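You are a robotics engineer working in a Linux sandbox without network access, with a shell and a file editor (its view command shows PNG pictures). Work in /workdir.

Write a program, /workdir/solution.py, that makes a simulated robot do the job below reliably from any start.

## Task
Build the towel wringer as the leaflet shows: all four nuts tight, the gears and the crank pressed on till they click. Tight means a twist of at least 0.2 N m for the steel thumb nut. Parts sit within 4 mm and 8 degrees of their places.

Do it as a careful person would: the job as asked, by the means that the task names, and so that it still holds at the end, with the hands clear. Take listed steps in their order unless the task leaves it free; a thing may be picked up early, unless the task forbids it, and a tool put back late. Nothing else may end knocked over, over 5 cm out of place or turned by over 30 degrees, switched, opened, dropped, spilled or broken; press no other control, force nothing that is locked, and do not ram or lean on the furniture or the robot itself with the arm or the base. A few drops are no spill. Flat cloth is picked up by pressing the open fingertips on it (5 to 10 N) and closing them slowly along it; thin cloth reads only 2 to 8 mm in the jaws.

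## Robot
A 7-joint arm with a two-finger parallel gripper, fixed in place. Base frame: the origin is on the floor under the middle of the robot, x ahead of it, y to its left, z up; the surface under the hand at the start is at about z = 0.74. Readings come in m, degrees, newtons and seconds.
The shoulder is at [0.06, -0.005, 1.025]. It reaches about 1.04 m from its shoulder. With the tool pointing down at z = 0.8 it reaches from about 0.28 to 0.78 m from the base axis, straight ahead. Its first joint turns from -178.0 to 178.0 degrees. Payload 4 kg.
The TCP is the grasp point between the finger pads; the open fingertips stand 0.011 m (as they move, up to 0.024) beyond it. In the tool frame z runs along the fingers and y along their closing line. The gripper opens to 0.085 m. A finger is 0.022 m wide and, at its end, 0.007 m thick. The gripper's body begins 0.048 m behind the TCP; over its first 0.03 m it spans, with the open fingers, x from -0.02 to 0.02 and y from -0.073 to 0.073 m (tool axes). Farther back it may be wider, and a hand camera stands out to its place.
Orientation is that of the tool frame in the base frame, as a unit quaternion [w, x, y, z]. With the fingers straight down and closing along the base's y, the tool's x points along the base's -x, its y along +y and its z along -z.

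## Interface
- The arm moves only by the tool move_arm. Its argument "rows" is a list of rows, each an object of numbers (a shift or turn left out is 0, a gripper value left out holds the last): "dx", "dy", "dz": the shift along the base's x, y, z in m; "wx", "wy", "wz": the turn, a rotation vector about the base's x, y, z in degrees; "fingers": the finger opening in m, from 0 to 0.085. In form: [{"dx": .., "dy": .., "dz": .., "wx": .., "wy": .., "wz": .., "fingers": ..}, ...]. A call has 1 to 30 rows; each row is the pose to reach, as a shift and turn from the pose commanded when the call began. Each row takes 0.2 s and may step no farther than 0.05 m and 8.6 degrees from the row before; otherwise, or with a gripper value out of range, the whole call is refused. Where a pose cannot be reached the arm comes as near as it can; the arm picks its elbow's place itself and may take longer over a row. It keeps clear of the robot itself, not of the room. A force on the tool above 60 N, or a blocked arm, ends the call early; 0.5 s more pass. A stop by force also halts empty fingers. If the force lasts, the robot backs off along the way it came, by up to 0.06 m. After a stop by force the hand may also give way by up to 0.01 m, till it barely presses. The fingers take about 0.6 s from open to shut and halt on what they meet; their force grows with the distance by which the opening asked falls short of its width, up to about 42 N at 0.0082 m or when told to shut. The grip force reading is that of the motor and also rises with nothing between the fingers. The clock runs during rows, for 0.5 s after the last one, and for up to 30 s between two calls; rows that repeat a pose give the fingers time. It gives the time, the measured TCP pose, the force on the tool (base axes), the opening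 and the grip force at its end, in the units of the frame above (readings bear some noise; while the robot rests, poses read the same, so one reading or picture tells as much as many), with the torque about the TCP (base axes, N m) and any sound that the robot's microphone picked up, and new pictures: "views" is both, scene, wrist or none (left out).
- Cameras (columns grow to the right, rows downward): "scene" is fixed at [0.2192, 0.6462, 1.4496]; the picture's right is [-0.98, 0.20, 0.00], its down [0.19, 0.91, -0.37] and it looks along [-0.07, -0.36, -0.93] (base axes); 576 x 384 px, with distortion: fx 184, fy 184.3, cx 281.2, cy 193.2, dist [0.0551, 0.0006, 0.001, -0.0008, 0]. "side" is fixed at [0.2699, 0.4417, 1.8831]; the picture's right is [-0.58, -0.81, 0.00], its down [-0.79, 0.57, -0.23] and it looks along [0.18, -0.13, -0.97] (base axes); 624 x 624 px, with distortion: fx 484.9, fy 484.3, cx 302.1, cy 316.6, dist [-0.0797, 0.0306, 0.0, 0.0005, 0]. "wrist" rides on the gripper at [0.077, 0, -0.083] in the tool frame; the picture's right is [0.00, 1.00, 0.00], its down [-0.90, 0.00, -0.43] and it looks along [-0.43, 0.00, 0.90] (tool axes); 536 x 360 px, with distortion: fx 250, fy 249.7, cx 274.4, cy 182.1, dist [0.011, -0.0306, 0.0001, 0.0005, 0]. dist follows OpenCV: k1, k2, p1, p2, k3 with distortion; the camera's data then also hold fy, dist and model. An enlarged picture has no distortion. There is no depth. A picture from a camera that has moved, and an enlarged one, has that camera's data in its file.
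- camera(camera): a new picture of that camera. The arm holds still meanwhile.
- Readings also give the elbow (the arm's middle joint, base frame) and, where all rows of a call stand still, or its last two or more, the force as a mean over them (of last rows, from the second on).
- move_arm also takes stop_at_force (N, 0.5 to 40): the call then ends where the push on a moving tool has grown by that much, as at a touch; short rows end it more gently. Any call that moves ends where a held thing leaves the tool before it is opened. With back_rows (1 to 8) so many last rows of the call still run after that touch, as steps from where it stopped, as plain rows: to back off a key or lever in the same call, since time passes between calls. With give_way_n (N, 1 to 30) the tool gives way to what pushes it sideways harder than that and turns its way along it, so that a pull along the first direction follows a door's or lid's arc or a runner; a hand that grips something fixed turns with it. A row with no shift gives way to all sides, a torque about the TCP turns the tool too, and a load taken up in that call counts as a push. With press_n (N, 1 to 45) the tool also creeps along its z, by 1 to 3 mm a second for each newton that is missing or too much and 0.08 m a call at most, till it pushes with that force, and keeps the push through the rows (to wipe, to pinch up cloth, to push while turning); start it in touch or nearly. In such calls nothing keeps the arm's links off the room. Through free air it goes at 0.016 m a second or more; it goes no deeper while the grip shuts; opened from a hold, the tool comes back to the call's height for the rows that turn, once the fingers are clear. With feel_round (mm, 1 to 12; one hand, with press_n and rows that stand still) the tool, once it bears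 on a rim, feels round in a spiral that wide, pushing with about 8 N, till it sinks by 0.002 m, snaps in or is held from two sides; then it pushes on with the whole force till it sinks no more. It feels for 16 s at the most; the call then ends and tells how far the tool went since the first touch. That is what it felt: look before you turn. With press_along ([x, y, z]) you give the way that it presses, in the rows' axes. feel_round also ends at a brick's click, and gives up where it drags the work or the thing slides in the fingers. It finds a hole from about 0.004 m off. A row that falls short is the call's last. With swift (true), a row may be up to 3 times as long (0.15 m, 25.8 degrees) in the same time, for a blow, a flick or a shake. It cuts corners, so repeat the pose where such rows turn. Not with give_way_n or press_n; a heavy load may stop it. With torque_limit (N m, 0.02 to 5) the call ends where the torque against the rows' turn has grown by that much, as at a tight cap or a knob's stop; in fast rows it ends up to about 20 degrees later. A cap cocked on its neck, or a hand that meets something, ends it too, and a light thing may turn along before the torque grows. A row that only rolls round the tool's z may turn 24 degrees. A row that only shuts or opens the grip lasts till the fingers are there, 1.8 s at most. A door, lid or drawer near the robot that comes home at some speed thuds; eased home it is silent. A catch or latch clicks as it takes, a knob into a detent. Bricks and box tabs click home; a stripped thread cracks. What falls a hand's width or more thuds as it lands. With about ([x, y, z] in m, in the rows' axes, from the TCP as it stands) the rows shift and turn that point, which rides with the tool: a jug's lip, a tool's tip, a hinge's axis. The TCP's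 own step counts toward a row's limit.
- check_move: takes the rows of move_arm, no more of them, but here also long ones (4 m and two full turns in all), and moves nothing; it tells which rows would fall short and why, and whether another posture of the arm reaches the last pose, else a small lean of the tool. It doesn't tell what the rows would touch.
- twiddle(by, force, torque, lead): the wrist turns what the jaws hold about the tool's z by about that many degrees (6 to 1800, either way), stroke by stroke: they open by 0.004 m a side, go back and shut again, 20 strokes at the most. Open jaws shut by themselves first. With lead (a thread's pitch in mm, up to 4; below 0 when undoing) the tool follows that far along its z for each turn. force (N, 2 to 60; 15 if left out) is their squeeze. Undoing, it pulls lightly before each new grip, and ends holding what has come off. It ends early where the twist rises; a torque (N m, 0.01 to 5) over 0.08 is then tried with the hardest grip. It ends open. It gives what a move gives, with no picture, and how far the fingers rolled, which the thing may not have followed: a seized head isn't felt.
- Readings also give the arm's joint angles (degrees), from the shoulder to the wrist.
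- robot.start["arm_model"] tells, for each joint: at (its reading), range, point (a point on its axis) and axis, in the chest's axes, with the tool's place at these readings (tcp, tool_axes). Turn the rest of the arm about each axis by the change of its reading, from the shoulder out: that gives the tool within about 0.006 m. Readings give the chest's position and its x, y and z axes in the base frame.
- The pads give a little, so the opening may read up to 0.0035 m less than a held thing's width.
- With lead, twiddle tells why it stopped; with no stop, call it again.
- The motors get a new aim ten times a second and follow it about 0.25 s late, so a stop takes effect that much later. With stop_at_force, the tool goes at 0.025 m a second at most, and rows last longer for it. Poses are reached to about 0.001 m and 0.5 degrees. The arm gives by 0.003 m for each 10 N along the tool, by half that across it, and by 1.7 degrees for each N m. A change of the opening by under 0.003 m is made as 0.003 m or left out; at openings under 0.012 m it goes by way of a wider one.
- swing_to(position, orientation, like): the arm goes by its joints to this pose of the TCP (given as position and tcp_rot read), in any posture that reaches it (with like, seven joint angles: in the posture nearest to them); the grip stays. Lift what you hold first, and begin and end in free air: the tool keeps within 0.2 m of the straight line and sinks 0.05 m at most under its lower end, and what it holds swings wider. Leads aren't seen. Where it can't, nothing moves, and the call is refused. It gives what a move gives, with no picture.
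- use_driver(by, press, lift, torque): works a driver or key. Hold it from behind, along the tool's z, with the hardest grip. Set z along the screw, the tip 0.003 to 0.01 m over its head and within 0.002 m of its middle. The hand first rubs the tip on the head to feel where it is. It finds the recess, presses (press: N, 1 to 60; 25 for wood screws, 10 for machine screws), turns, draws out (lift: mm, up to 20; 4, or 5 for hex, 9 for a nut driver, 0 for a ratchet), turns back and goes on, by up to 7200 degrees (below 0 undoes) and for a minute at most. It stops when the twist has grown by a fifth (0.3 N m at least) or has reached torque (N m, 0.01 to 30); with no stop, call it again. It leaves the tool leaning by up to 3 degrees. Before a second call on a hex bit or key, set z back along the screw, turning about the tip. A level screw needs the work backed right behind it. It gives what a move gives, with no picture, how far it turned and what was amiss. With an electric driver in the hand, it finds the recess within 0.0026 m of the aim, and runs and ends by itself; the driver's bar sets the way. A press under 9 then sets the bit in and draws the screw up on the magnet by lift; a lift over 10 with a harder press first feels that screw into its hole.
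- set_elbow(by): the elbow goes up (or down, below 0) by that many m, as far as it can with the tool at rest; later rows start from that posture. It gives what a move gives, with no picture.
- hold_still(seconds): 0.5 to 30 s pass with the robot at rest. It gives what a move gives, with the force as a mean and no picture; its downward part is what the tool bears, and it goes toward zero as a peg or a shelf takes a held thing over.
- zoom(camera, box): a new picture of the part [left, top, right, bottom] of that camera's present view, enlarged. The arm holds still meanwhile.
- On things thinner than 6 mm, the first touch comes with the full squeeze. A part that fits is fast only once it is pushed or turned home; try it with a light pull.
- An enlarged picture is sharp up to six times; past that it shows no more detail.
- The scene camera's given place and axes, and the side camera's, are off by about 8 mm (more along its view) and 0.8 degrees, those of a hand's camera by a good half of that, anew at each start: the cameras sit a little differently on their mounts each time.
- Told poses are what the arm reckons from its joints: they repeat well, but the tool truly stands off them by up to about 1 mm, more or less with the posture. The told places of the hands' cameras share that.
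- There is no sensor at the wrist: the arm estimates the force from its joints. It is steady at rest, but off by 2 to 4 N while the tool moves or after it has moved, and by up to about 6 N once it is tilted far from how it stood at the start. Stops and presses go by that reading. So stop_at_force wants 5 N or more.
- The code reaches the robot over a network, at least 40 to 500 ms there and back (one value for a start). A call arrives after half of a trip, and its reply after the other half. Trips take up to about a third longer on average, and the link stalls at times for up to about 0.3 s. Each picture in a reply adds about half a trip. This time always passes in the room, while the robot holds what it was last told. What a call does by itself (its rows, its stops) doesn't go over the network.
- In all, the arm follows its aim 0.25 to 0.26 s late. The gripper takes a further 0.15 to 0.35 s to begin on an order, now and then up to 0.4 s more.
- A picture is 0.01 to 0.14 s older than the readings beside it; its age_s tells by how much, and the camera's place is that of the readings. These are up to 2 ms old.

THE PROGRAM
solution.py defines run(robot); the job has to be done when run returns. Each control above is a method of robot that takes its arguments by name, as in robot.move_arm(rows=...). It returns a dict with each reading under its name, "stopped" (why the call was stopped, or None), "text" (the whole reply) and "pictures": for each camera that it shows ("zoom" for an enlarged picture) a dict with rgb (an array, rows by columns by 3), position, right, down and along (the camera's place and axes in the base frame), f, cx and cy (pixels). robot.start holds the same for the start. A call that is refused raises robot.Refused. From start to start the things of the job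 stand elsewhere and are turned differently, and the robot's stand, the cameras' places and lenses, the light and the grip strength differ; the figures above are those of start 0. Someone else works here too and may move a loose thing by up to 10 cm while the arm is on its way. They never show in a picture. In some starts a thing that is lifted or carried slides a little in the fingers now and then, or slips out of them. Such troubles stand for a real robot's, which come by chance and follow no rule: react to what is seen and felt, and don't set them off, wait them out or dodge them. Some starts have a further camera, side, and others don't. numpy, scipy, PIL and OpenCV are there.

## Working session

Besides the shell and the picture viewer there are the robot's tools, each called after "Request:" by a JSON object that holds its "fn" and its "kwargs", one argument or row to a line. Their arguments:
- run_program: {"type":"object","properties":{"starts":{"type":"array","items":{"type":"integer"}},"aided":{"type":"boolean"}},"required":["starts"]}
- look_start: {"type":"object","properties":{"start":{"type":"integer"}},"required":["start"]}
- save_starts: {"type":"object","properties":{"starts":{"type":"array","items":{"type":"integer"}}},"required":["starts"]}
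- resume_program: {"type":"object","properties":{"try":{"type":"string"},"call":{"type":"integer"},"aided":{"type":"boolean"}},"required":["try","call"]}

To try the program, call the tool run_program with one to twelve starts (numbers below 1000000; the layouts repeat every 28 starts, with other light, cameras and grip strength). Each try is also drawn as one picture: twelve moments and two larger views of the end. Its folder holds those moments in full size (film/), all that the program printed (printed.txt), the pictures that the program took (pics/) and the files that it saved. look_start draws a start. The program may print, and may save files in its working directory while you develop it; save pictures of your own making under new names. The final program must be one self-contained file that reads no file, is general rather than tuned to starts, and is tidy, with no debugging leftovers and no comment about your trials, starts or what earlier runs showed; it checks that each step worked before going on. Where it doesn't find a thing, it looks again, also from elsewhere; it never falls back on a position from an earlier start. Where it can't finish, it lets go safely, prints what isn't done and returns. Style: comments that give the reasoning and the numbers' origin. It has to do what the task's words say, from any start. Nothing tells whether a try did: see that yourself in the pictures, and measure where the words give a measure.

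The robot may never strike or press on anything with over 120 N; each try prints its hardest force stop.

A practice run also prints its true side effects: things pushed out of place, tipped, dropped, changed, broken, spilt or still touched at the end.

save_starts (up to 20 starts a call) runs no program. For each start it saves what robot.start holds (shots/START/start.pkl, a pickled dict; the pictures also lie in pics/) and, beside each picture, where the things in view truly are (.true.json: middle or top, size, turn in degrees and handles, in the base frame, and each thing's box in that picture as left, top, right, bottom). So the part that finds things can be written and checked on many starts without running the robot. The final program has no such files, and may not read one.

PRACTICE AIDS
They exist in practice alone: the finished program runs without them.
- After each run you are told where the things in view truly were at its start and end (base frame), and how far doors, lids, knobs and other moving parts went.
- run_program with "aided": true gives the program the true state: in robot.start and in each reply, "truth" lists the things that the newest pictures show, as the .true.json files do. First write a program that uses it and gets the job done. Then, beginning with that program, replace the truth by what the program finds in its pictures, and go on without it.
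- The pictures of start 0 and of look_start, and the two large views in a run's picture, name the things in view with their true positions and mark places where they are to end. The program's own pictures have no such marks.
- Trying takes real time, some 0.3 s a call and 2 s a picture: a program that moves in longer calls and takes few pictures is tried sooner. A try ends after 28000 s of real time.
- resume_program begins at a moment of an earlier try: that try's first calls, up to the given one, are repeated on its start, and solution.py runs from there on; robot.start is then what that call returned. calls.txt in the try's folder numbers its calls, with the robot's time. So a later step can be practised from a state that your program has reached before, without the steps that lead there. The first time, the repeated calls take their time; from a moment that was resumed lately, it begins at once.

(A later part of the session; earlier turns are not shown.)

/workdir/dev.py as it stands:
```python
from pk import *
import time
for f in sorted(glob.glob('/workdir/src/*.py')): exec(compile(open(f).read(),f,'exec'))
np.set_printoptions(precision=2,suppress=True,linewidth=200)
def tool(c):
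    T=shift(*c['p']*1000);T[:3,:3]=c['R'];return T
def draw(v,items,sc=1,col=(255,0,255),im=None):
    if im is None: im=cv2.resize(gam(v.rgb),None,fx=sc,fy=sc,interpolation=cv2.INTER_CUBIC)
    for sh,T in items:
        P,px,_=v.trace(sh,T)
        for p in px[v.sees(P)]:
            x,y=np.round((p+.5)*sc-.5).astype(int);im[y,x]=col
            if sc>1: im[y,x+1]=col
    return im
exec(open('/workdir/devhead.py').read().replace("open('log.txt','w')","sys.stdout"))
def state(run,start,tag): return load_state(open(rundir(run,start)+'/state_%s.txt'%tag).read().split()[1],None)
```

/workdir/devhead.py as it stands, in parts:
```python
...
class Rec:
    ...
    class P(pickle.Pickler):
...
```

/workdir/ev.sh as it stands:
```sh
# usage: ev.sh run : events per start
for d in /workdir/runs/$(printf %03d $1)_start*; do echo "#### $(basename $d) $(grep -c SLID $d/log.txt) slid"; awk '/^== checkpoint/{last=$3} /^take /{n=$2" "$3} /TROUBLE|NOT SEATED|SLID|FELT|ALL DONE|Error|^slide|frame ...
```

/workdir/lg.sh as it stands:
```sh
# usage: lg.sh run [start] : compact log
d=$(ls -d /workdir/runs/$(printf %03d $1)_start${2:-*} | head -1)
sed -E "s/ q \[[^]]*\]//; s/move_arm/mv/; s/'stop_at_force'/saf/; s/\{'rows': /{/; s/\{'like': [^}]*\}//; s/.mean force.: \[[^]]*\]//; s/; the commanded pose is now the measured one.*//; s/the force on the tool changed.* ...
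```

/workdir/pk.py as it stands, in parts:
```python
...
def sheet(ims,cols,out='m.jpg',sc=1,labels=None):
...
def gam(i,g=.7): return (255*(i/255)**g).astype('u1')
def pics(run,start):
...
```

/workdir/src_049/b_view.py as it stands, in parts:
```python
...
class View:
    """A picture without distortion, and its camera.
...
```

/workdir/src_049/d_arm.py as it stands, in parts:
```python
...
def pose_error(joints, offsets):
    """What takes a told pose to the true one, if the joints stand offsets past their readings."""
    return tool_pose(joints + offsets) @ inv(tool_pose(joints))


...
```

Request:
{"fn": "run_program", "kwargs": {
  "starts": [136,137,138,139,123,124,125,126,127,128,129,133]
}}

```text
start 136: the program ran to its end; ended at 1889 s after 789 calls; force stops 0; side effects: none; picture: runs/050_start136/film.png
truly, at the start (base frame, m): wringer frame middle [0.618, 0.221, 0.841], turned 4.0 degrees; drip pan middle [0.42, 0.155, 0.751], turned -95.0 degrees; bearing block middle [0.85, 0.017, 0.753], turned 79.0 degrees; pressure saddle middle [0.695, 0.06, 0.752], turned -30.0 degrees; coil spring middle [0.606, 0.074, 0.753], turned -156.0 degrees; bearing block middle [0.538, -0.069, 0.753], turned 95.0 degrees; pressure saddle middle [0.348, -0.065, 0.752], turned -136.0 degrees; coil spring middle [0.396, -0.13, 0.753], turned 4.0 degrees; lower roller middle [0.397, 0.559, 0.768], turned 173.0 degrees; upper roller middle [0.478, 0.557, 0.768], turned 172.0 degrees; feed board middle [0.644, 0.508, 0.762], turned -88.0 degrees; feed board middle [0.72, 0.51, 0.762], turned -88.0 degrees; bridge middle [0.643, -0.093, 0.762], turned -84.0 degrees; steel thumb nut middle [0.446, -0.275, 0.747], turned -123.0 degrees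; steel thumb nut middle [0.502, -0.28, 0.747], turned -160.0 degrees; steel thumb nut middle [0.497, 0.096, 0.747], turned 179.0 degrees
truly, at the end (base frame, m): wringer frame middle [0.56, 0.243, 0.841], turned -11.0 degrees; drip pan middle [0.566, 0.243, 0.766], turned -11.0 degrees; bearing block middle [0.658, 0.225, 0.818], turned 169.0 degrees; pressure saddle middle [0.462, 0.262, 0.89], turned -11.0 degrees; coil spring middle [0.462, 0.262, 0.905], turned -166.0 degrees; bearing block middle [0.462, 0.262, 0.818], turned 169.0 degrees; pressure saddle middle [0.658, 0.224, 0.89], turned 169.0 degrees; coil spring middle [0.658, 0.225, 0.905], turned -68.0 degrees; lower roller middle [0.546, 0.246, 0.823], turned 79.0 degrees; upper roller middle [0.555, 0.243, 0.866], turned 79.0 degrees; feed board middle [0.548, 0.178, 0.839], turned 169.0 degrees; feed board middle [0.573, 0.308, 0.839], turned 169.0 degrees; bridge middle [0.559, 0.242, 0.924], turned -11.0 degrees; steel thumb nut middle [0.467, 0.29, 0.935], turned -45.0 degrees; steel thumb nut middle [0.456, 0.235, 0.935], turned -95.0 degrees; steel thumb nut middle [0.663, 0.252, 0.935], turned 144.0 degrees

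start 137: the program ran to its end; ended at 1866 s after 784 calls; force stops 0; side effects: none; picture: runs/050_start137/film.png
truly, at the start (base frame, m): wringer frame middle [0.573, 0.187, 0.841], turned -91.0 degrees; drip pan middle [0.4, 0.236, 0.751], turned -108.0 degrees; bearing block middle [0.477, -0.14, 0.753], turned -39.0 degrees; pressure saddle middle [0.431, 0.051, 0.752], turned -115.0 degrees; coil spring middle [0.739, -0.053, 0.753], turned -159.0 degrees; bearing block middle [0.73, 0.205, 0.753], turned 110.0 degrees; pressure saddle middle [0.396, -0.109, 0.752], turned 29.0 degrees; coil spring middle [0.514, 0.019, 0.753], turned -81.0 degrees; lower roller middle [0.369, 0.507, 0.768], turned -174.0 degrees; upper roller middle [0.448, 0.524, 0.768], turned -174.0 degrees; feed board middle [0.639, 0.511, 0.762], turned -57.0 degrees; feed board middle [0.703, 0.553, 0.762], turned -57.0 degrees; bridge middle [0.636, -0.077, 0.762], turned -92.0 degrees; steel thumb nut middle [0.712, 0.05, 0.747], turned 84.0 degrees; steel thumb nut middle [0.672, -0.291, 0.747], turned 163.0 degrees; steel thumb nut middle [0.736, -0.105, 0.747], turned -4.0 degrees
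truly, at the end (base frame, m): wringer frame middle [0.573, 0.188, 0.841], turned -91.0 degrees; drip pan middle [0.574, 0.188, 0.763], turned 89.0 degrees; bearing block middle [0.571, 0.088, 0.818], turned -91.0 degrees; pressure saddle middle [0.576, 0.288, 0.89], turned -91.0 degrees; coil spring middle [0.57, 0.088, 0.905], turned -170.0 degrees; bearing block middle [0.575, 0.288, 0.818], turned 89.0 degrees; pressure saddle middle [0.571, 0.088, 0.89], turned 89.0 degrees; coil spring middle [0.576, 0.288, 0.905], turned 168.0 degrees; lower roller middle [0.572, 0.174, 0.823], turned 179.0 degrees; upper roller middle [0.574, 0.183, 0.866], turned 179.0 degrees; feed board middle [0.64, 0.187, 0.839], turned -91.0 degrees; feed board middle [0.507, 0.189, 0.839], turned 89.0 degrees; bridge middle [0.573, 0.187, 0.924], turned 89.0 degrees; steel thumb nut middle [0.603, 0.287, 0.935], turned 110.0 degrees; steel thumb nut middle [0.599, 0.087, 0.935], turned -157.0 degrees; steel thumb nut middle [0.543, 0.088, 0.935], turned -30.0 degrees

start 138: the program ran to its end; ended at 2047 s after 810 calls; force stops 0; side effects: none; picture: runs/050_start138/film.png
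truly, at the start (base frame, m): wringer frame middle [0.503, 0.093, 0.841], turned -92.0 degrees; drip pan middle [0.352, 0.093, 0.751], turned -87.0 degrees; bearing block middle [0.546, -0.446, 0.753], turned -106.0 degrees; pressure saddle middle [0.331, -0.243, 0.752], turned -72.0 degrees; coil spring middle [0.485, -0.068, 0.753], turned 155.0 degrees; bearing block middle [0.412, -0.097, 0.753], turned 33.0 degrees; pressure saddle middle [0.475, -0.403, 0.752], turned -67.0 degrees; coil spring middle [0.307, -0.387, 0.753], turned -80.0 degrees; lower roller middle [0.35, 0.385, 0.768], turned 161.0 degrees; upper roller middle [0.429, 0.367, 0.768], turned 160.0 degrees; feed board middle [0.537, 0.37, 0.762], turned -90.0 degrees; feed board middle [0.613, 0.37, 0.762], turned -90.0 degrees; bridge middle [0.645, -0.269, 0.762], turned -94.0 degrees; steel thumb nut middle [0.555, -0.139, 0.747], turned 75.0 degrees; steel thumb nut middle [0.459, -0.187, 0.747], turned 35.0 degrees; steel thumb nut middle [0.315, -0.045, 0.747], turned 164.0 degrees
truly, at the end (base frame, m): wringer frame middle [0.503, 0.093, 0.841], turned -92.0 degrees; drip pan middle [0.503, 0.093, 0.763], turned 87.0 degrees; bearing block middle [0.499, -0.007, 0.818], turned -92.0 degrees; pressure saddle middle [0.507, 0.193, 0.89], turned -92.0 degrees; coil spring middle [0.506, 0.193, 0.905], turned 22.0 degrees; bearing block middle [0.506, 0.193, 0.818], turned 88.0 degrees; pressure saddle middle [0.499, -0.007, 0.89], turned -92.0 degrees; coil spring middle [0.499, -0.006, 0.905], turned -52.0 degrees; lower roller middle [0.502, 0.078, 0.823], turned 178.0 degrees; upper roller middle [0.503, 0.089, 0.866], turned 178.0 degrees; feed board middle [0.569, 0.09,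 0.839], turned -93.0 degrees; feed board middle [0.437, 0.095, 0.839], turned -92.0 degrees; bridge middle [0.504, 0.093, 0.924], turned 88.0 degrees; steel thumb nut middle [0.471, -0.006, 0.935], turned 49.0 degrees; steel thumb nut middle [0.535, 0.192, 0.935], turned 77.0 degrees; steel thumb nut middle [0.479, 0.194, 0.935], turned -61.0 degrees

start 139: the program ran to its end; ended at 1812 s after 788 calls; force stops 0; side effects: none; picture: runs/050_start139/film.png
truly, at the start (base frame, m): wringer frame middle [0.518, 0.196, 0.841], turned -94.0 degrees; drip pan middle [0.33, 0.254, 0.751], turned -77.0 degrees; bearing block middle [0.417, 0.019, 0.753], turned -172.0 degrees; pressure saddle middle [0.485, -0.173, 0.752], turned 153.0 degrees; coil spring middle [0.354, -0.041, 0.753], turned -31.0 degrees; bearing block middle [0.36, 0.101, 0.753], turned -136.0 degrees; pressure saddle middle [0.685, 0.143, 0.752], turned 12.0 degrees; coil spring middle [0.319, 0.027, 0.753], turned 11.0 degrees; lower roller middle [0.338, 0.509, 0.768], turned -164.0 degrees; upper roller middle [0.413, 0.539, 0.768], turned -165.0 degrees; feed board middle [0.595, 0.553, 0.762], turned -99.0 degrees; feed board middle [0.67, 0.541, 0.762], turned -99.0 degrees; bridge middle [0.631, -0.088, 0.762], turned -79.0 degrees; steel thumb nut middle [0.453, -0.093, 0.747], turned 69.0 degrees; steel thumb nut middle [0.332, -0.103, 0.747], turned -144.0 degrees; steel thumb nut middle [0.306, -0.279, 0.747], turned -44.0 degrees
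truly, at the end (base frame, m): wringer frame middle [0.518, 0.196, 0.841], turned -94.0 degrees; drip pan middle [0.518, 0.195, 0.763], turned 87.0 degrees; bearing block middle [0.511, 0.096, 0.818], turned -94.0 degrees; pressure saddle middle [0.525, 0.296, 0.89], turned 86.0 degrees; coil spring middle [0.511, 0.096, 0.905], turned -36.0 degrees; bearing block middle [0.524, 0.296, 0.818], turned -94.0 degrees; pressure saddle middle [0.511, 0.096, 0.89], turned -94.0 degrees; coil spring middle [0.525, 0.297, 0.905], turned 167.0 degrees; lower roller middle [0.517, 0.182, 0.823], turned 176.0 degrees; upper roller middle [0.518, 0.191, 0.866], turned 176.0 degrees; feed board middle [0.584, 0.192, 0.839], turned -94.0 degrees; feed board middle [0.452, 0.2, 0.839], turned -94.0 degrees; bridge middle [0.519, 0.195, 0.924], turned 86.0 degrees; steel thumb nut middle [0.539, 0.094, 0.935], turned 54.0 degrees; steel thumb nut middle [0.497, 0.297, 0.935], turned -141.0 degrees; steel thumb nut middle [0.553, 0.294, 0.935], turned -17.0 degrees

start 123: the program ran to its end; ended at 2383 s after 908 calls; force stops 0; side effects: none; picture: runs/050_start123/film.png
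truly, at the start (base frame, m): wringer frame middle [0.594, 0.223, 0.841], turned -1.0 degrees; drip pan middle [0.376, 0.211, 0.751], turned 71.0 degrees; bearing block middle [0.553, -0.177, 0.753], turned -162.0 degrees; pressure saddle middle [0.352, -0.073, 0.752], turned 98.0 degrees; coil spring middle [0.546, 0.091, 0.753], turned 61.0 degrees; bearing block middle [0.712, 0.028, 0.753], turned 55.0 degrees; pressure saddle middle [0.598, 0.099, 0.752], turned 85.0 degrees; coil spring middle [0.369, -0.007, 0.753], turned 28.0 degrees; lower roller middle [0.418, 0.458, 0.768], turned 174.0 degrees; upper roller middle [0.499, 0.458, 0.768], turned 173.0 degrees; feed board middle [0.646, 0.488, 0.762], turned -87.0 degrees; feed board middle [0.722, 0.492, 0.762], turned -87.0 degrees; bridge middle [0.694, -0.135, 0.762], turned -81.0 degrees; steel thumb nut middle [0.359, 0.067, 0.747], turned 43.0 degrees; steel thumb nut middle [0.794, -0.244, 0.747], turned 144.0 degrees; steel thumb nut middle [0.399, -0.278, 0.747], turned 162.0 degrees
truly, at the end (base frame, m): wringer frame middle [0.57, 0.194, 0.841], turned -17.0 degrees; drip pan middle [0.572, 0.192, 0.766], turned 163.0 degrees; bearing block middle [0.666, 0.164, 0.818], turned -17.0 degrees; pressure saddle middle [0.666, 0.163, 0.89], turned -17.0 degrees; coil spring middle [0.476, 0.224, 0.905], turned 131.0 degrees; bearing block middle [0.475, 0.224, 0.818], turned 163.0 degrees; pressure saddle middle [0.475, 0.223, 0.89], turned -17.0 degrees; coil spring middle [0.666, 0.164, 0.905], turned -73.0 degrees; lower roller middle [0.557, 0.199, 0.823], turned 73.0 degrees; upper roller middle [0.566, 0.194, 0.866], turned 73.0 degrees; feed board middle [0.551, 0.13, 0.839], turned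 163.0 degrees; feed board middle [0.591, 0.257, 0.839], turned 162.0 degrees; bridge middle [0.57, 0.194, 0.924], turned -17.0 degrees; steel thumb nut middle [0.657, 0.137, 0.935], turned 1.0 degrees; steel thumb nut middle [0.674, 0.19, 0.935], turned 98.0 degrees; steel thumb nut middle [0.483, 0.25, 0.935], turned -157.0 degrees

start 124: the program ran to its end; ended at 2568 s after 948 calls; force stops 0; side effects: none; picture: runs/050_start124/film.png
truly, at the start (base frame, m): wringer frame middle [0.335, 0.549, 0.841], turned -130.0 degrees; drip pan middle [0.168, 0.448, 0.751], turned -36.0 degrees; bearing block middle [0.476, 0.28, 0.753], turned 87.0 degrees; pressure saddle middle [0.427, 0.377, 0.752], turned 53.0 degrees; coil spring middle [0.492, 0.428, 0.753], turned 28.0 degrees; bearing block middle [0.522, 0.132, 0.753], turned -43.0 degrees; pressure saddle middle [0.443, 0.172, 0.752], turned 177.0 degrees; coil spring middle [0.256, 0.361, 0.753], turned 36.0 degrees; lower roller middle [0.009, 0.657, 0.768], turned -130.0 degrees; upper roller middle [0.054, 0.724, 0.768], turned -131.0 degrees; feed board middle [0.153, 0.817, 0.762], turned -38.0 degrees; feed board middle [0.2, 0.877, 0.762], turned -38.0 degrees; bridge middle [0.618, 0.408, 0.762], turned -46.0 degrees; steel thumb nut middle [0.728, 0.41, 0.747], turned 20.0 degrees; steel thumb nut middle [0.295, 0.335, 0.747], turned 119.0 degrees; steel thumb nut middle [0.399, 0.306, 0.747], turned -97.0 degrees
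truly, at the end (base frame, m): wringer frame middle [0.358, 0.452, 0.841], turned -89.0 degrees; drip pan middle [0.359, 0.452, 0.763], turned -89.0 degrees; bearing block middle [0.36, 0.352, 0.818], turned 91.0 degrees; pressure saddle middle [0.361, 0.352, 0.89], turned -89.0 degrees; coil spring middle [0.361, 0.352, 0.905], turned 62.0 degrees; bearing block middle [0.356, 0.552, 0.818], turned -89.0 degrees; pressure saddle middle [0.357, 0.552, 0.89], turned 91.0 degrees; coil spring middle [0.357, 0.552, 0.905], turned -26.0 degrees; lower roller middle [0.358, 0.438, 0.823], turned -179.0 degrees; upper roller middle [0.359, 0.447, 0.866], turned -179.0 degrees; feed board middle [0.425, 0.453, 0.839], turned -89.0 degrees; feed board middle [0.292, 0.45, 0.839], turned 91.0 degrees; bridge middle [0.359, 0.452, 0.924], turned -89.0 degrees; steel thumb nut middle [0.328, 0.551, 0.935], turned 70.0 degrees; steel thumb nut middle [0.389, 0.352, 0.935], turned 108.0 degrees; steel thumb nut middle [0.333, 0.351, 0.935], turned -145.0 degrees

start 125: the program ran to its end; ended at 2263 s after 868 calls; force stops 0; side effects: none; picture: runs/050_start125/film.png
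truly, at the start (base frame, m): wringer frame middle [0.444, 0.494, 0.841], turned -135.0 degrees; drip pan middle [0.423, 0.232, 0.751], turned -135.0 degrees; bearing block middle [0.664, 0.089, 0.753], turned 129.0 degrees; pressure saddle middle [0.633, 0.439, 0.752], turned -80.0 degrees; coil spring middle [0.569, 0.288, 0.753], turned 15.0 degrees; bearing block middle [0.514, 0.189, 0.753], turned -60.0 degrees; pressure saddle middle [0.476, 0.118, 0.752], turned -86.0 degrees; coil spring middle [0.542, 0.232, 0.753], turned -132.0 degrees; lower roller middle [0.099, 0.529, 0.768], turned -149.0 degrees; upper roller middle [0.164, 0.577, 0.768], turned -150.0 degrees; feed board middle [0.226, 0.672, 0.762], turned -51.0 degrees; feed board middle [0.285, 0.72, 0.762], turned -51.0 degrees; bridge middle [0.747, 0.172, 0.762], turned -43.0 degrees; steel thumb nut middle [0.328, 0.334, 0.747], turned 72.0 degrees; steel thumb nut middle [0.532, 0.081, 0.747], turned -25.0 degrees; steel thumb nut middle [0.768, 0.322, 0.747], turned -115.0 degrees
truly, at the end (base frame, m): wringer frame middle [0.435, 0.387, 0.841], turned -100.0 degrees; drip pan middle [0.436, 0.388, 0.763], turned -100.0 degrees; bearing block middle [0.418, 0.289, 0.818], turned 80.0 degrees; pressure saddle middle [0.452, 0.486, 0.89], turned -100.0 degrees; coil spring middle [0.418, 0.289, 0.905], turned 36.0 degrees; bearing block middle [0.452, 0.486, 0.818], turned -100.0 degrees; pressure saddle middle [0.418, 0.289, 0.89], turned -100.0 degrees; coil spring middle [0.451, 0.486, 0.905], turned -102.0 degrees; lower roller middle [0.433, 0.374, 0.823], turned 170.0 degrees; upper roller middle [0.434, 0.383, 0.866], turned 170.0 degrees; feed board middle [0.5, 0.376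, 0.839], turned -100.0 degrees; feed board middle [0.371, 0.399, 0.839], turned -100.0 degrees; bridge middle [0.435, 0.387, 0.924], turned -100.0 degrees; steel thumb nut middle [0.48, 0.481, 0.935], turned 7.0 degrees; steel thumb nut middle [0.39, 0.293, 0.935], turned -41.0 degrees; steel thumb nut middle [0.425, 0.491, 0.935], turned -78.0 degrees

start 126: the program ran to its end; ended at 1875 s after 796 calls; force stops 0; side effects: none; picture: runs/050_start126/film.png
truly, at the start (base frame, m): wringer frame middle [0.565, 0.224, 0.841], turned 1.0 degrees; drip pan middle [0.367, 0.135, 0.751], turned -89.0 degrees; bearing block middle [0.335, -0.19, 0.753], turned -179.0 degrees; pressure saddle middle [0.449, -0.401, 0.752], turned -17.0 degrees; coil spring middle [0.433, -0.021, 0.753], turned -42.0 degrees; bearing block middle [0.567, 0.011, 0.753], turned -161.0 degrees; pressure saddle middle [0.572, -0.3, 0.752], turned -110.0 degrees; coil spring middle [0.448, 0.043, 0.753], turned 138.0 degrees; lower roller middle [0.371, 0.451, 0.768], turned -168.0 degrees; upper roller middle [0.448, 0.476, 0.768], turned -169.0 degrees; feed board middle [0.535, 0.473, 0.762], turned -90.0 degrees; feed board middle [0.611, 0.473, 0.762], turned -90.0 degrees; bridge middle [0.656, -0.146, 0.762], turned -95.0 degrees; steel thumb nut middle [0.363, -0.356, 0.747], turned 135.0 degrees; steel thumb nut middle [0.309, -0.286, 0.747], turned 88.0 degrees; steel thumb nut middle [0.572, -0.135, 0.747], turned 154.0 degrees
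truly, at the end (base frame, m): wringer frame middle [0.569, 0.193, 0.841], turned -15.0 degrees; drip pan middle [0.569, 0.192, 0.763], turned -15.0 degrees; bearing block middle [0.666, 0.166, 0.818], turned -15.0 degrees; pressure saddle middle [0.666, 0.167, 0.89], turned 165.0 degrees; coil spring middle [0.666, 0.167, 0.905], turned -30.0 degrees; bearing block middle [0.472, 0.218, 0.818], turned -15.0 degrees; pressure saddle middle [0.473, 0.218, 0.89], turned -15.0 degrees; coil spring middle [0.473, 0.218, 0.905], turned -167.0 degrees; lower roller middle [0.556, 0.195, 0.823], turned 75.0 degrees; upper roller middle [0.565, 0.194, 0.866], turned -105.0 degrees; feed board middle [0.553, 0.129, 0.839], turned 165.0 degrees; feed board middle [0.586, 0.257, 0.839], turned 165.0 degrees; bridge middle [0.569, 0.192, 0.924], turned -15.0 degrees; steel thumb nut middle [0.658, 0.14, 0.935], turned 152.0 degrees; steel thumb nut middle [0.672, 0.194, 0.935], turned 108.0 degrees; steel thumb nut middle [0.465, 0.191, 0.935], turned -149.0 degrees

start 127: the program ran to its end; ended at 904 s after 356 calls; force stops 0; side effects: none; picture: runs/050_start127/film.png
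truly, at the start (base frame, m): wringer frame middle [0.346, 0.431, 0.841], turned -45.0 degrees; drip pan middle [0.258, 0.261, 0.751], turned -42.0 degrees; bearing block middle [0.344, 0.609, 0.753], turned -32.0 degrees; pressure saddle middle [0.478, 0.54, 0.752], turned 58.0 degrees; coil spring middle [0.443, 0.056, 0.753], turned 141.0 degrees; bearing block middle [0.715, 0.254, 0.753], turned 129.0 degrees; pressure saddle middle [0.26, 0.351, 0.752], turned -8.0 degrees; coil spring middle [0.542, 0.491, 0.753], turned 62.0 degrees; lower roller middle [0.055, 0.545, 0.768], turned -139.0 degrees; upper roller middle [0.111, 0.603, 0.768], turned -140.0 degrees; feed board middle [0.226, 0.766, 0.762], turned -63.0 degrees; feed board middle [0.294, 0.8, 0.762], turned -63.0 degrees; bridge middle [0.573, 0.266, 0.762], turned -49.0 degrees; steel thumb nut middle [0.569, 0.1, 0.747], turned 33.0 degrees; steel thumb nut middle [0.476, 0.127, 0.747], turned 64.0 degrees; steel thumb nut middle [0.406, 0.24, 0.747], turned -125.0 degrees
truly, at the end (base frame, m): wringer frame middle [0.346, 0.431, 0.841], turned -45.0 degrees; drip pan middle [0.347, 0.432, 0.763], turned -45.0 degrees; bearing block middle [0.417, 0.361, 0.818], turned -45.0 degrees; pressure saddle middle [0.417, 0.361, 0.89], turned 135.0 degrees; coil spring middle [0.443, 0.056, 0.753], turned 141.0 degrees; bearing block middle [0.276, 0.502, 0.818], turned 135.0 degrees; pressure saddle middle [0.274, 0.501, 0.894], turned -44.0 degrees; coil spring middle [0.542, 0.491, 0.753], turned 62.0 degrees; lower roller middle [0.357, 0.421, 0.823], turned -135.0 degrees; upper roller middle [0.35, 0.429, 0.866], turned -135.0 degrees; feed board middle [0.393, 0.479, 0.839], turned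 -45.0 degrees; feed board middle [0.3, 0.385, 0.839], turned -45.0 degrees; bridge middle [0.573, 0.266, 0.762], turned -49.0 degrees; steel thumb nut middle [0.569, 0.1, 0.747], turned 33.0 degrees; steel thumb nut middle [0.476, 0.127, 0.747], turned 64.0 degrees; steel thumb nut middle [0.406, 0.24, 0.747], turned -125.0 degrees

start 128: the program ran to its end; ended at 2081 s after 837 calls; force stops 0; side effects: none; picture: runs/050_start128/film.png
truly, at the start (base frame, m): wringer frame middle [0.609, 0.265, 0.841], turned 165.0 degrees; drip pan middle [0.38, 0.292, 0.751], turned -91.0 degrees; bearing block middle [0.874, -0.061, 0.753], turned -131.0 degrees; pressure saddle middle [0.608, -0.259, 0.752], turned -120.0 degrees; coil spring middle [0.575, 0.005, 0.753], turned 32.0 degrees; bearing block middle [0.439, -0.311, 0.753], turned 93.0 degrees; pressure saddle middle [0.392, 0.058, 0.752], turned 161.0 degrees; coil spring middle [0.624, 0.08, 0.753], turned 62.0 degrees; lower roller middle [0.381, 0.534, 0.768], turned -169.0 degrees; upper roller middle [0.458, 0.557, 0.768], turned -170.0 degrees; feed board middle [0.589, 0.569, 0.762], turned -109.0 degrees; feed board middle [0.66, 0.545, 0.762], turned -109.0 degrees; bridge middle [0.665, -0.1, 0.762], turned -90.0 degrees; steel thumb nut middle [0.37, -0.091, 0.747], turned 164.0 degrees; steel thumb nut middle [0.446, -0.136, 0.747], turned 55.0 degrees; steel thumb nut middle [0.451, -0.215, 0.747], turned -85.0 degrees
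truly, at the end (base frame, m): wringer frame middle [0.561, 0.274, 0.841], turned 164.0 degrees; drip pan middle [0.562, 0.274, 0.763], turned -16.0 degrees; bearing block middle [0.658, 0.247, 0.818], turned 164.0 degrees; pressure saddle middle [0.465, 0.301, 0.89], turned -16.0 degrees; coil spring middle [0.658, 0.247, 0.905], turned 36.0 degrees; bearing block middle [0.465, 0.302, 0.818], turned 164.0 degrees; pressure saddle middle [0.657, 0.247, 0.89], turned -16.0 degrees; coil spring middle [0.465, 0.301, 0.905], turned 66.0 degrees; lower roller middle [0.548, 0.279, 0.823], turned 74.0 degrees; upper roller middle [0.556, 0.275, 0.866], turned 74.0 degrees; feed board middle [0.543, 0.21, 0.839], turned 164.0 degrees; feed board middle [0.579, 0.338, 0.839], turned 164.0 degrees; bridge middle [0.56, 0.274, 0.924], turned -16.0 degrees; steel thumb nut middle [0.665, 0.274, 0.935], turned 172.0 degrees; steel thumb nut middle [0.649, 0.22, 0.935], turned 56.0 degrees; steel thumb nut middle [0.472, 0.328, 0.935], turned -63.0 degrees

start 129: the program ran to its end; ended at 1949 s after 851 calls; force stops 0; side effects: none; picture: runs/050_start129/film.png
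truly, at the start (base frame, m): wringer frame middle [0.525, 0.079, 0.841], turned -95.0 degrees; drip pan middle [0.349, 0.085, 0.751], turned -78.0 degrees; bearing block middle [0.32, -0.231, 0.753], turned 39.0 degrees; pressure saddle middle [0.662, 0.046, 0.752], turned -91.0 degrees; coil spring middle [0.384, -0.049, 0.753], turned 128.0 degrees; bearing block middle [0.409, -0.16, 0.753], turned 96.0 degrees; pressure saddle middle [0.518, -0.107, 0.752], turned 75.0 degrees; coil spring middle [0.709, -0.182, 0.753], turned -152.0 degrees; lower roller middle [0.376, 0.401, 0.768], turned -171.0 degrees; upper roller middle [0.454, 0.422, 0.768], turned -172.0 degrees; feed board middle [0.59, 0.342, 0.762], turned -84.0 degrees; feed board middle [0.665, 0.349, 0.762], turned -84.0 degrees; bridge middle [0.615, -0.25, 0.762], turned -90.0 degrees; steel thumb nut middle [0.668, -0.09, 0.747], turned 127.0 degrees; steel thumb nut middle [0.325, -0.326, 0.747], turned -164.0 degrees; steel thumb nut middle [0.376, -0.358, 0.747], turned -41.0 degrees
truly, at the end (base frame, m): wringer frame middle [0.525, 0.08, 0.841], turned -95.0 degrees; drip pan middle [0.524, 0.08, 0.763], turned -95.0 degrees; bearing block middle [0.533, 0.18, 0.818], turned 85.0 degrees; pressure saddle middle [0.517, -0.02, 0.89], turned -95.0 degrees; bearing block middle [0.516, -0.019, 0.818], turned 85.0 degrees; pressure saddle middle [0.534, 0.18, 0.89], turned 85.0 degrees; coil spring middle [0.516, -0.019, 0.905], turned -163.0 degrees; lower roller middle [0.523, 0.066, 0.823], turned 175.0 degrees; upper roller middle [0.525, 0.075, 0.866], turned 175.0 degrees; feed board middle [0.591, 0.073, 0.839], turned -95.0 degrees; feed board middle [0.46, 0.085, 0.839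], turned -95.0 degrees; bridge middle [0.526, 0.079, 0.924], turned 85.0 degrees; steel thumb nut middle [0.544, -0.022, 0.935], turned 132.0 degrees; steel thumb nut middle [0.561, 0.177, 0.935], turned -98.0 degrees; steel thumb nut middle [0.488, -0.018, 0.935], turned -41.0 degrees; steel thumb nut middle [0.506, 0.182, 0.935], turned -93.0 degrees

start 133: the program ran to its end; ended at 2864 s after 1229 calls; force stops 0; side effects: none; picture: runs/050_start133/film.png
truly, at the start (base frame, m): wringer frame middle [0.328, 0.439, 0.841], turned -45.0 degrees; drip pan middle [0.201, 0.344, 0.751], turned -58.0 degrees; bearing block middle [0.553, 0.423, 0.753], turned -51.0 degrees; pressure saddle middle [0.39, 0.586, 0.752], turned 81.0 degrees; coil spring middle [0.579, 0.186, 0.753], turned -93.0 degrees; bearing block middle [0.468, 0.161, 0.753], turned -100.0 degrees; pressure saddle middle [0.492, 0.035, 0.752], turned -174.0 degrees; coil spring middle [0.387, 0.144, 0.753], turned 163.0 degrees; lower roller middle [0.019, 0.525, 0.768], turned -138.0 degrees; upper roller middle [0.073, 0.586, 0.768], turned -138.0 degrees; feed board middle [0.147, 0.678, 0.762], turned -64.0 degrees; feed board middle [0.215, 0.711, 0.762], turned -64.0 degrees; bridge middle [0.655, 0.271, 0.762], turned -41.0 degrees; steel thumb nut middle [0.573, 0.496, 0.747], turned -84.0 degrees; steel thumb nut middle [0.417, 0.25, 0.747], turned 141.0 degrees; steel thumb nut middle [0.309, 0.176, 0.747], turned -136.0 degrees
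truly, at the end (base frame, m): wringer frame middle [0.328, 0.44, 0.841], turned -45.0 degrees; drip pan middle [0.328, 0.438, 0.763], turned 135.0 degrees; bearing block middle [0.399, 0.37, 0.818], turned -44.0 degrees; pressure saddle middle [0.256, 0.51, 0.89], turned 135.0 degrees; coil spring middle [0.399, 0.37, 0.905], turned -37.0 degrees; bearing block middle [0.256, 0.51, 0.818], turned -45.0 degrees; pressure saddle middle [0.399, 0.369, 0.89], turned -45.0 degrees; coil spring middle [0.256, 0.51, 0.905], turned 178.0 degrees; lower roller middle [0.337, 0.43, 0.823], turned -134.0 degrees; upper roller middle [0.331, 0.437, 0.866], turned -135.0 degrees; feed board middle [0.282, 0.392, 0.839], turned -44.0 degrees; feed board middle [0.374, 0.487, 0.839], turned -44.0 degrees; bridge middle [0.328, 0.44, 0.924], turned -45.0 degrees; steel thumb nut middle [0.276, 0.53, 0.935], turned -71.0 degrees; steel thumb nut middle [0.379, 0.349, 0.935], turned 159.0 degrees; steel thumb nut middle [0.237, 0.49, 0.935], turned -133.0 degrees
```

```bash
cd /workdir; sh ev.sh 50 | grep -v SLID | cut -c1-150
```

```text
#### 050_start123 0 slid
  181 >survey (drip pan) FELT to 1.7
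  190 >s0 (drip pan) slide [-34.06 -25.01 0. ] [ 0. 0. -15.] ['spring', 'pressure saddle']
  219 >s0 (spring 0.3) slide [-34.06 -25.01 0. ] [ 0. 0. -15.] ['pressure saddle']
  248 >s0 (pressure saddle) slide [-34.06 -25.01 0. ] [ 0. 0. -15.] []
  272 >s0 (pressure saddle) frame again [-0.93 0.5 0. ] [-0. 0. -0.42] 0.5823027556701778
  1168 >s15 (gear 2.2) TROUBLE it was no longer where it had been seen
  1197 >s15 (gear 2.2) TROUBLE it was no longer where it had been seen
  1245 >s15 (gear 2.2) TROUBLE it was no longer where it had been seen
  1293 >s15 (gear 2.2) TROUBLE it was no longer where it had been seen
  1322 >s15 (gear 2.2) TROUBLE it was no longer where it had been seen
  1370 >s15 (gear 2.2) TROUBLE it was no longer where it had been seen
  1399 >s15 (gear 2.2) TROUBLE it was no longer where it had been seen
  1447 >s15 (gear 2.2) TROUBLE it was no longer where it had been seen
#### 050_start124 0 slid
  9 > () #7 swing_to REFUSED
  11 > () #9 swing_to REFUSED
  13 > () #11 swing_to REFUSED
  15 > () #13 swing_to REFUSED
  17 > () #15 swing_to REFUSED
  192 >s0 (drip pan) slide [ 32.39 -91.61 0. ] [ 0. 0. 40.] ['spring', 'pressure saddle', 'thumb nut', 'thumb nut']
  224 >s0 (spring 0.6) slide [ 32.39 -91.61 0. ] [ 0. 0. 40.] ['pressure saddle', 'thumb nut', 'thumb nut']
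  254 >s0 (pressure saddle) slide [ 32.39 -91.61 0. ] [ 0. 0. 40.] ['thumb nut', 'thumb nut']
  283 >s0 (thumb nut) slide [ 32.39 -91.61 0. ] [ 0. 0. 40.] ['thumb nut']
  309 >s0 (thumb nut) slide [ 32.39 -91.61 0. ] [ 0. 0. 40.] []
  336 >s0 (thumb nut) frame again [2.37 2.84 0. ] [-0. -0. -0.] 0.5564132603032435
  580 >s4 (feed board) #356 swing_to REFUSED
  767 >s8 (spring 0.1) TROUBLE it was no longer where it had been seen
  1335 >s15 (gear 2.2) FELT to -1.4
  1477 >s18 (crank 2.4) ALL DONE
#### 050_start125 3 slid
  189 >s0 (drip pan) slide [ -1.81 -106.81 0. ] [ 0. 0. 35.] ['thumb nut']
  221 >s0 (thumb nut) slide [ -1.81 -106.81 0. ] [ 0. 0. 35.] []
  248 >s0 (thumb nut) frame again [1.22 7.73 0. ] [-0. -0. 0.03] 0.5903854380135078
  544 >s5 (upper roller) FELT to 0.6
  567 >s5 (upper roller) FELT to 3.6
  572 >s5 (upper roller) FELT to 1.1
  1365 >s18 (crank 2.4) ALL DONE
#### 050_start126 0 slid
  196 >s0 (drip pan) slide [ -3.9 -33.71 0. ] [ 0. 0. -15.] []
  220 >s0 (drip pan) frame again [-0.56 -0.3 0. ] [-0. 0. 0.04] 0.5147282199180371
  1106 >s15 (gear 2.4) FELT to -1.8
  1136 >s16 (gear 2.7) #726 swing_to REFUSED
  1249 >s18 (crank 4.8) ALL DONE
#### 050_start127 2 slid
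  554 >s7 (pressure saddle) TROUBLE it was no longer where it had been seen
  616 >s7 (pressure saddle) TypeError: can't multiply sequence by non-int of type 'numpy.bool'
#### 050_start128 0 slid
  189 >s0 (drip pan) slide [-67.6 18.19 0. ] [0. 0. 0.] []
  213 >s0 (drip pan) frame again [ 6.6 -1.77 0. ] [-0. 0. 0.06] 0.61166458175544
  294 >s1 (bearing block) #175 swing_to REFUSED
  1112 >s15 (gear 2.3) #718 swing_to REFUSED
  1160 >s16 (gear 2.4) #747 swing_to REFUSED
  1178 >s16 (gear 2.4) FELT to -0.6
  1243 >s17 (crank 4.4) #797 swing_to REFUSED
  1306 >s18 (crank 4.0) ALL DONE
#### 050_start129 1 slid
  168 >survey (drip pan) TROUBLE it was no longer where it had been seen
  236 >handy (bearing block) #137 swing_to LEFT THE TOOL THUD
  237 >handy (bearing block) TROUBLE a LEFT THE TOOL
  647 >s8 (spring 0.1) #380 move_arm LEFT THE TOOL
  648 >s8 (spring 0.1) TROUBLE a LEFT THE TOOL
  699 >s8 (spring 0.1) FELT to -2.8
  1063 >s14 (thumb nut) #668 swing_to LEFT THE TOOL THUD
  1064 >s14 (thumb nut) TROUBLE a LEFT THE TOOL
  1201 >s15 (gear 2.4) FELT to -1.4
  1343 >s18 (crank 2.9) ALL DONE
#### 050_start133 0 slid
  1060 >s15 (gear 2.3) FELT to 0.1
  1224 >s17 (crank 2.9) TROUBLE the hand can't get a fitting grip on it
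  1329 >s17 (crank 2.9) TROUBLE the hand can't get a fitting grip on it
  1434 >s17 (crank 2.9) TROUBLE the hand can't get a fitting grip on it
  1539 >s17 (crank 2.9) TROUBLE the hand can't get a fitting grip on it
  1644 >s17 (crank 2.9) TROUBLE the hand can't get a fitting grip on it
  1749 >s17 (crank 2.9) TROUBLE the hand can't get a fitting grip on it
  1854 >s17 (crank 2.9) TROUBLE the hand can't get a fitting grip on it
  1959 >s17 (crank 2.9) TROUBLE the hand can't get a fitting grip on it
#### 050_start136 1 slid
  182 >survey (drip pan) FELT to 0.1
  193 >s0 (drip pan) slide [-58.02 29.22 0. ] [ 0. 0. -15.] []
  218 >s0 (drip pan) frame again [10.08 -0.85 0. ] [-0. 0. 0.24] 0.5823192156508322
  1127 >s16 (gear 2.6) #722 swing_to REFUSED
  1237 >s18 (crank 4.2) ALL DONE
#### 050_start137 0 slid
  180 >survey (drip pan) FELT to 0.4
  219 >handy (bearing block) TROUBLE it was no longer where it had been seen
  1125 >s16 (gear 2.5) #715 swing_to REFUSED
  1142 >s16 (gear 2.5) FELT to 0.1
  1176 >s17 (crank 5.5) #745 swing_to REFUSED
  1238 >s18 (crank 2.9) ALL DONE
#### 050_start138 0 slid
  1082 >s15 (gear 1.9) #695 swing_to REFUSED
  1102 >s15 (gear 1.9) FELT to 1.2
  1134 >s16 (gear 2.7) #726 swing_to REFUSED
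  1151 >s16 (gear 2.7) FELT to 0.0
  1274 >s18 (crank 2.9) ALL DONE
#### 050_start139 0 slid
  1102 >s16 (gear 2.1) TROUBLE it was no longer where it had been seen
  1172 >s17 (crank 4.2) #747 swing_to REFUSED
  1236 >s18 (crank 1.6) ALL DONE
```

```bash
cd /workdir && W=190 sh lg.sh 50 136 | sed -n '152,194p'; W=190 sh lg.sh 50 123 | sed -n '160,190p'
```

```text
 #86 zoom pic 52
close_up drip pan [419.87 154.64 740.04] [-0.48 1.24 -0. ] [-0. 0. 0.48] 0.40 1.00
 #87 mv {1} t 207.0 [418.1 130. 768.4] F [-0.4, -1.6, 0.2] w 54.8 35.5 {}
gripped drip pan 54.800000000000004 [-1.13 0.36 -0.16]
 #88 mv {5, saf: 20} t 208.6 [417.9 130.1 776.3] F [-0.9, -2.0, -2.2] w 54.8 35.7 
feel [0. 0. 8.] left -0.0
 #89 mv {3, saf: 15} t 210.6 [418. 130.2 806.9] F [-0.8, -2.7, -2.8] w 54.8 36.3 
 #90 camera pic 53
 #91 zoom pic 54
hold [ 0. -0.3 -0. ] [ 0.2 -0.4 -0.1] 0.41 [-0.4 0.5 2.9] [-0.3 -1.6 -0.1] 0.47
route 1 279.9999999999999
 #92 mv {12} t 216.0 [ 417.8 129.9 1019.9] F [-0.2, -2.1, -2.2] w 54.8 35.7 
 #93 swing_to t 222.3 [ 642.8 220.9 1020.2] F [-1.1, -1.2, -1.1] w 54.8 36.2 
 #94 mv {15, saf: 15} t 231.4 [641.8 221.8 815. ] F [-0.8, -0.9, 0.3] w 54.8 35.8 
 #95 mv {3, saf: 15} t 232.9 [641.7 221.1 796.8] F [1.5, 0.1, 0.1] w 54.8 35.4 
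 #96 camera pic 55
 #97 zoom pic 56
hold [ 0.4 -0.5 -0.2] [ 0.2 0. -0.1] 0.45 [ 0.5 -0.3 0.6] [ 0.3 2. -0. ] 0.49
frame [0.56 0.08] [-0.01] 0.58 224
 #98 mv {2, saf: 15} t 236.0 [642. 221.4 790.3] F [0.0, -0.1, 0.7] w 54.8 36.0 
 #99 camera pic 57
 #100 zoom pic 58
hold [ 0.3 0.2 -0.1] [-0.3 0.2 0.1] 0.42 [-0.4 -0.1 3.4] [0.1 7.2 0.1] 0.48
frame [-0.01 0.04] [0.01] 0.52 225
 #101 mv {2, saf: 15} t 239.0 [642.6 221.5 788.5] F [0.4, -0.4, -0.3] w 54.8 35.2 
 #102 mv {11, saf: 7} t 242.0 [643.6 222. 783.7] F [-0.9, -1.2, 0.7] w 54.8 35.7 stopped in row 11: touch
 #103 mv {6, saf: 7} t 244.2 [644.9 222.7 783.4] F [-0.3, -0.7, -0.1] w 54.8 35.6 stopped in row 6: touch
feel [-0. -0. -9.2] left 4.2
slid to 2.5 of -1.5
 #104 mv {3, 'press_n': 8, 'feel_round': 3, 'press_along': [-0.0, -0.0, -1.0]} t 261.4 [647.8 222. 781.4] F [4.4, -6.7, 6.2] w 55.2 36.0 {, 'the tool went since the first touch': [0.0023, -0
FELT to 0.1
 #105 mv {3, saf: 7} t 262.6 [647.6 222. 781.3] F [3.6, -7.1, 9.0] w 55.6 36.4 
feel [-0. -0. -1.15] left 1.1
 #106 mv {3, saf: 7} t 263.8 [647.4 222. 781.2] F [3.7, -6.8, 9.7] w 55.6 35.7 
feel [-0. -0. -1.5] left 2.5
slid to -0.1 of -1.5
 #107 mv {1} t 265.4 [647. 221.8 781.5] F [-0.7, -0.6, 0.6] w 64.3 0.0 {}
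 #108 mv {4, saf: 15} t 267.9 [642.6 227.4 818.9] F [0.3, -0.5, -1.1] w 64.3 0.0 
 #109 zoom pic 59
close_up drip pan [618.55 219.74 753.47] [0.39 0.24 1.43] [-1.56 0.07 -0.45] 0.47 1.00
== checkpoint s0 call 109 real 669
slide [-58.02 29.22 0. ] [ 0. 0. -15.] []
 #110 mv {1} t 270.5 [642.5 227.3 818.6] F [0.3, -0.6, -1.1] w 85.2 0.0 {}
hold [-0.5 -0.1 0.2] [ 0.4 -0. -0.1] 0.46 [-0.2 -0.5 3.1] [ 0.2 -0.6 0. ] 0.47
route 1 279.9999999999999
 #92 mv {12} t 259.4 [ 367.3 188.3 1020.7] F [-0.6, 0.6, -2.1] w 55.3 39.3 
 #93 swing_to t 266.6 [ 619.2 222.9 1019.8] F [-0.7, 0.0, -1.1] w 55.3 39.1 
 #94 mv {15, saf: 15} t 275.7 [619.3 222.3 816.6] F [-0.4, 0.5, 0.1] w 55.3 40.0 
 #95 mv {3, saf: 15} t 277.5 [618.7 222.6 798. ] F [-1.4, 0.4, -0.3] w 55.3 40.3 
 #96 camera pic 55
 #97 zoom pic 56
hold [ 0.5 -0.4 -0.2] [ 0.2 0.4 -0.1] 0.51 [ 0.3 -0.3 0.2] [ 0.1 1.5 -0.2] 0.52
frame [0.67 0.24] [-0.04] 0.58 215
 #98 mv {2, saf: 15} t 281.6 [619. 222.5 791. ] F [-0.5, 0.0, 0.9] w 55.3 39.5 
 #99 camera pic 57
 #100 zoom pic 58
hold [ 0.2 -0.4 -0.1] [ 0. 0.4 -0. ] 0.48 [-0. -0.3 0.9] [ 0.1 1.7 -0.2] 0.51
frame [ 0.19 -0.2 ] [0.01] 0.54 221
 #101 mv {2, saf: 15} t 285.5 [619.3 222.6 788.9] F [-0.4, -0.1, 1.1] w 55.3 39.6 
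 #102 mv {10, saf: 7} t 288.1 [619.9 222.5 786. ] F [-0.2, 0.0, 1.6] w 55.3 39.6 stopped in row 9: touch
 #103 mv {8, saf: 7} t 290.5 [620.4 222.9 785. ] F [-0.5, 0.6, 0.6] w 55.3 39.9 stopped in row 8: touch
feel [-0. -0. -9.] left 5.1
slid to 3.6 of -1.5
 #104 mv {3, 'press_n': 8, 'feel_round': 3, 'press_along': [-0.0, -0.0, -1.0]} t 308.0 [621.3 221.6 783.4] F [-1.0, 7.6, 6.8] w 54.9 40.0 {, 'the tool went since the first touch': [-0.0001, 
FELT to 1.7
 #105 mv {4, saf: 7} t 309.7 [621.4 221.6 783.3] F [-2.7, 7.3, 10.7] w 54.9 39.7 
feel [-0. -0. -2.72] left 2.6
slid to 1.6 of -1.5
 #106 mv {1} t 311.9 [621.4 221.5 783.2] F [-0.4, 0.3, 0.0] w 63.2 0.1 {}
 #107 mv {4, saf: 15} t 314.7 [620.3 214.5 820.5] F [-0.6, 0.1, -0.6] w 63.2 0.0 
 #108 zoom pic 59
close_up drip pan [594.34 222.3 751.98] [-0.5 -0.8 -0.05] [0.15 0.25 0.48] 0.53 0.96
== checkpoint s0 call 108 real 703
slide [-34.06 -25.01 0. ] [ 0. 0. -15.] ['spring', 'pressure saddle']
```

```bash
cd /workdir && cat runs/050_start136/printed.txt | head -5; cat > t.py <<'E'
exec(open('dev.py').read())
ims=[]
for st in (136,123):
  w=state(50,st,'s0');P=pics(50,st)
  for i in (57,58,59):
    c=P[i];c['rgb']=c['rgb'];v=View(c,w.white,w.mount,pose_error(c['q'],w.arm.offsets));v.hand=[]
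    ims.append(gam(v.rgb))
sheet(ims,3)
E
python t.py; for d in runs/04[78]_start* runs/050_start*; do [ -f $d/log.txt ] && echo $d $(awk '/checkpoint survey/{f=1} /checkpoint s0/{f=0} f&&/^slid to|^FELT|^gripped/{printf "%s | ", $0}' $d/log.txt | sed 's/ of -1.5//g; s/gripped drip pan//; s/0000000[0-9]*//; s/99999[0-9]*//'); done
```

```text
runs/048_start152 55.1 [-0.58 -0.33 0.08] | slid to 0.4 |
runs/048_start153 55.1 [-0.27 -0.12 -0.21] | gripped drip pan 54.8 [-0.01 0.17 0.57] | slid to 3.0 | FELT to -0.4 | slid to -0.5 |
runs/048_start154 55.4 [-0.52 0.12 -0.01] | slid to 2.9 | FELT to -0.1 | slid to -0.5 |
runs/048_start155 54.8 [-0.2 0.36 0.42] | slid to 0.0 |
runs/048_start156 54.9 [-1.03 0.43 0.41] | slid to 3.3 | FELT to -0.6 | slid to -0.7 |
runs/048_start157 54.8 [-0.45 -0.14 -0.13] | slid to -0.8 |
runs/048_start158 54.8 [ 0.24 -0.74 0.3 ] | slid to 0.2 |
runs/048_start159 55.1 [0.43 0.45 0.36] | gripped drip pan 55.199999999999996 [ 0.32 -1. 1. ] | slid to 0.4 |
runs/048_start160
runs/048_start161 55.1 [-2.13 0.75 0.01] | slid to -3.0 |
runs/048_start162 55.3 [-0.44 0.02 0.21] | slid to 0.5 |
runs/048_start163 54.9 [-1.95 0.58 -0.59] | slid to 3.5 | FELT to -1.4 | slid to -1.4 |
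runs/050_start123 55.3 [-1.37 -0.31 0.26] | slid to 3.6 | FELT to 1.7 | slid to 1.6 |
runs/050_start124 54.6 [ 0.12 -0.78 -0.01] | slid to -0.1 |
runs/050_start125 55.3 [-0.17 0.04 0.08] | slid to -0.1 |
runs/050_start126 55.1 [ 0.29 -0.57 0.43] | slid to -0.0 |
runs/050_start127 55.1 [-0.86 -0.87 0.09] | slid to -0.9 |
runs/050_start128 54.9 [1.45 0.02 0.87] | slid to -0.5 |
runs/050_start129 55.1 [-0.4 -0.48 0.46] | slid to 0.0 |
runs/050_start133 55.1 [ 0.84 -0.11 0.57] | slid to 0.4 |
runs/050_start136 54.8 [-1.13 0.36 -0.16] | slid to 2.5 | FELT to 0.1 | slid to -0.1 |
runs/050_start137 54.8 [-1.94 0.21 -0.31] | slid to 2.5 | FELT to 0.4 | slid to 0.2 |
runs/050_start138 55.3 [ 0.41 -0.38 0.63] | slid to -0.5 |
runs/050_start139 54.9 [-0.28 -0.14 0.3 ] | slid to 0.1 |
```

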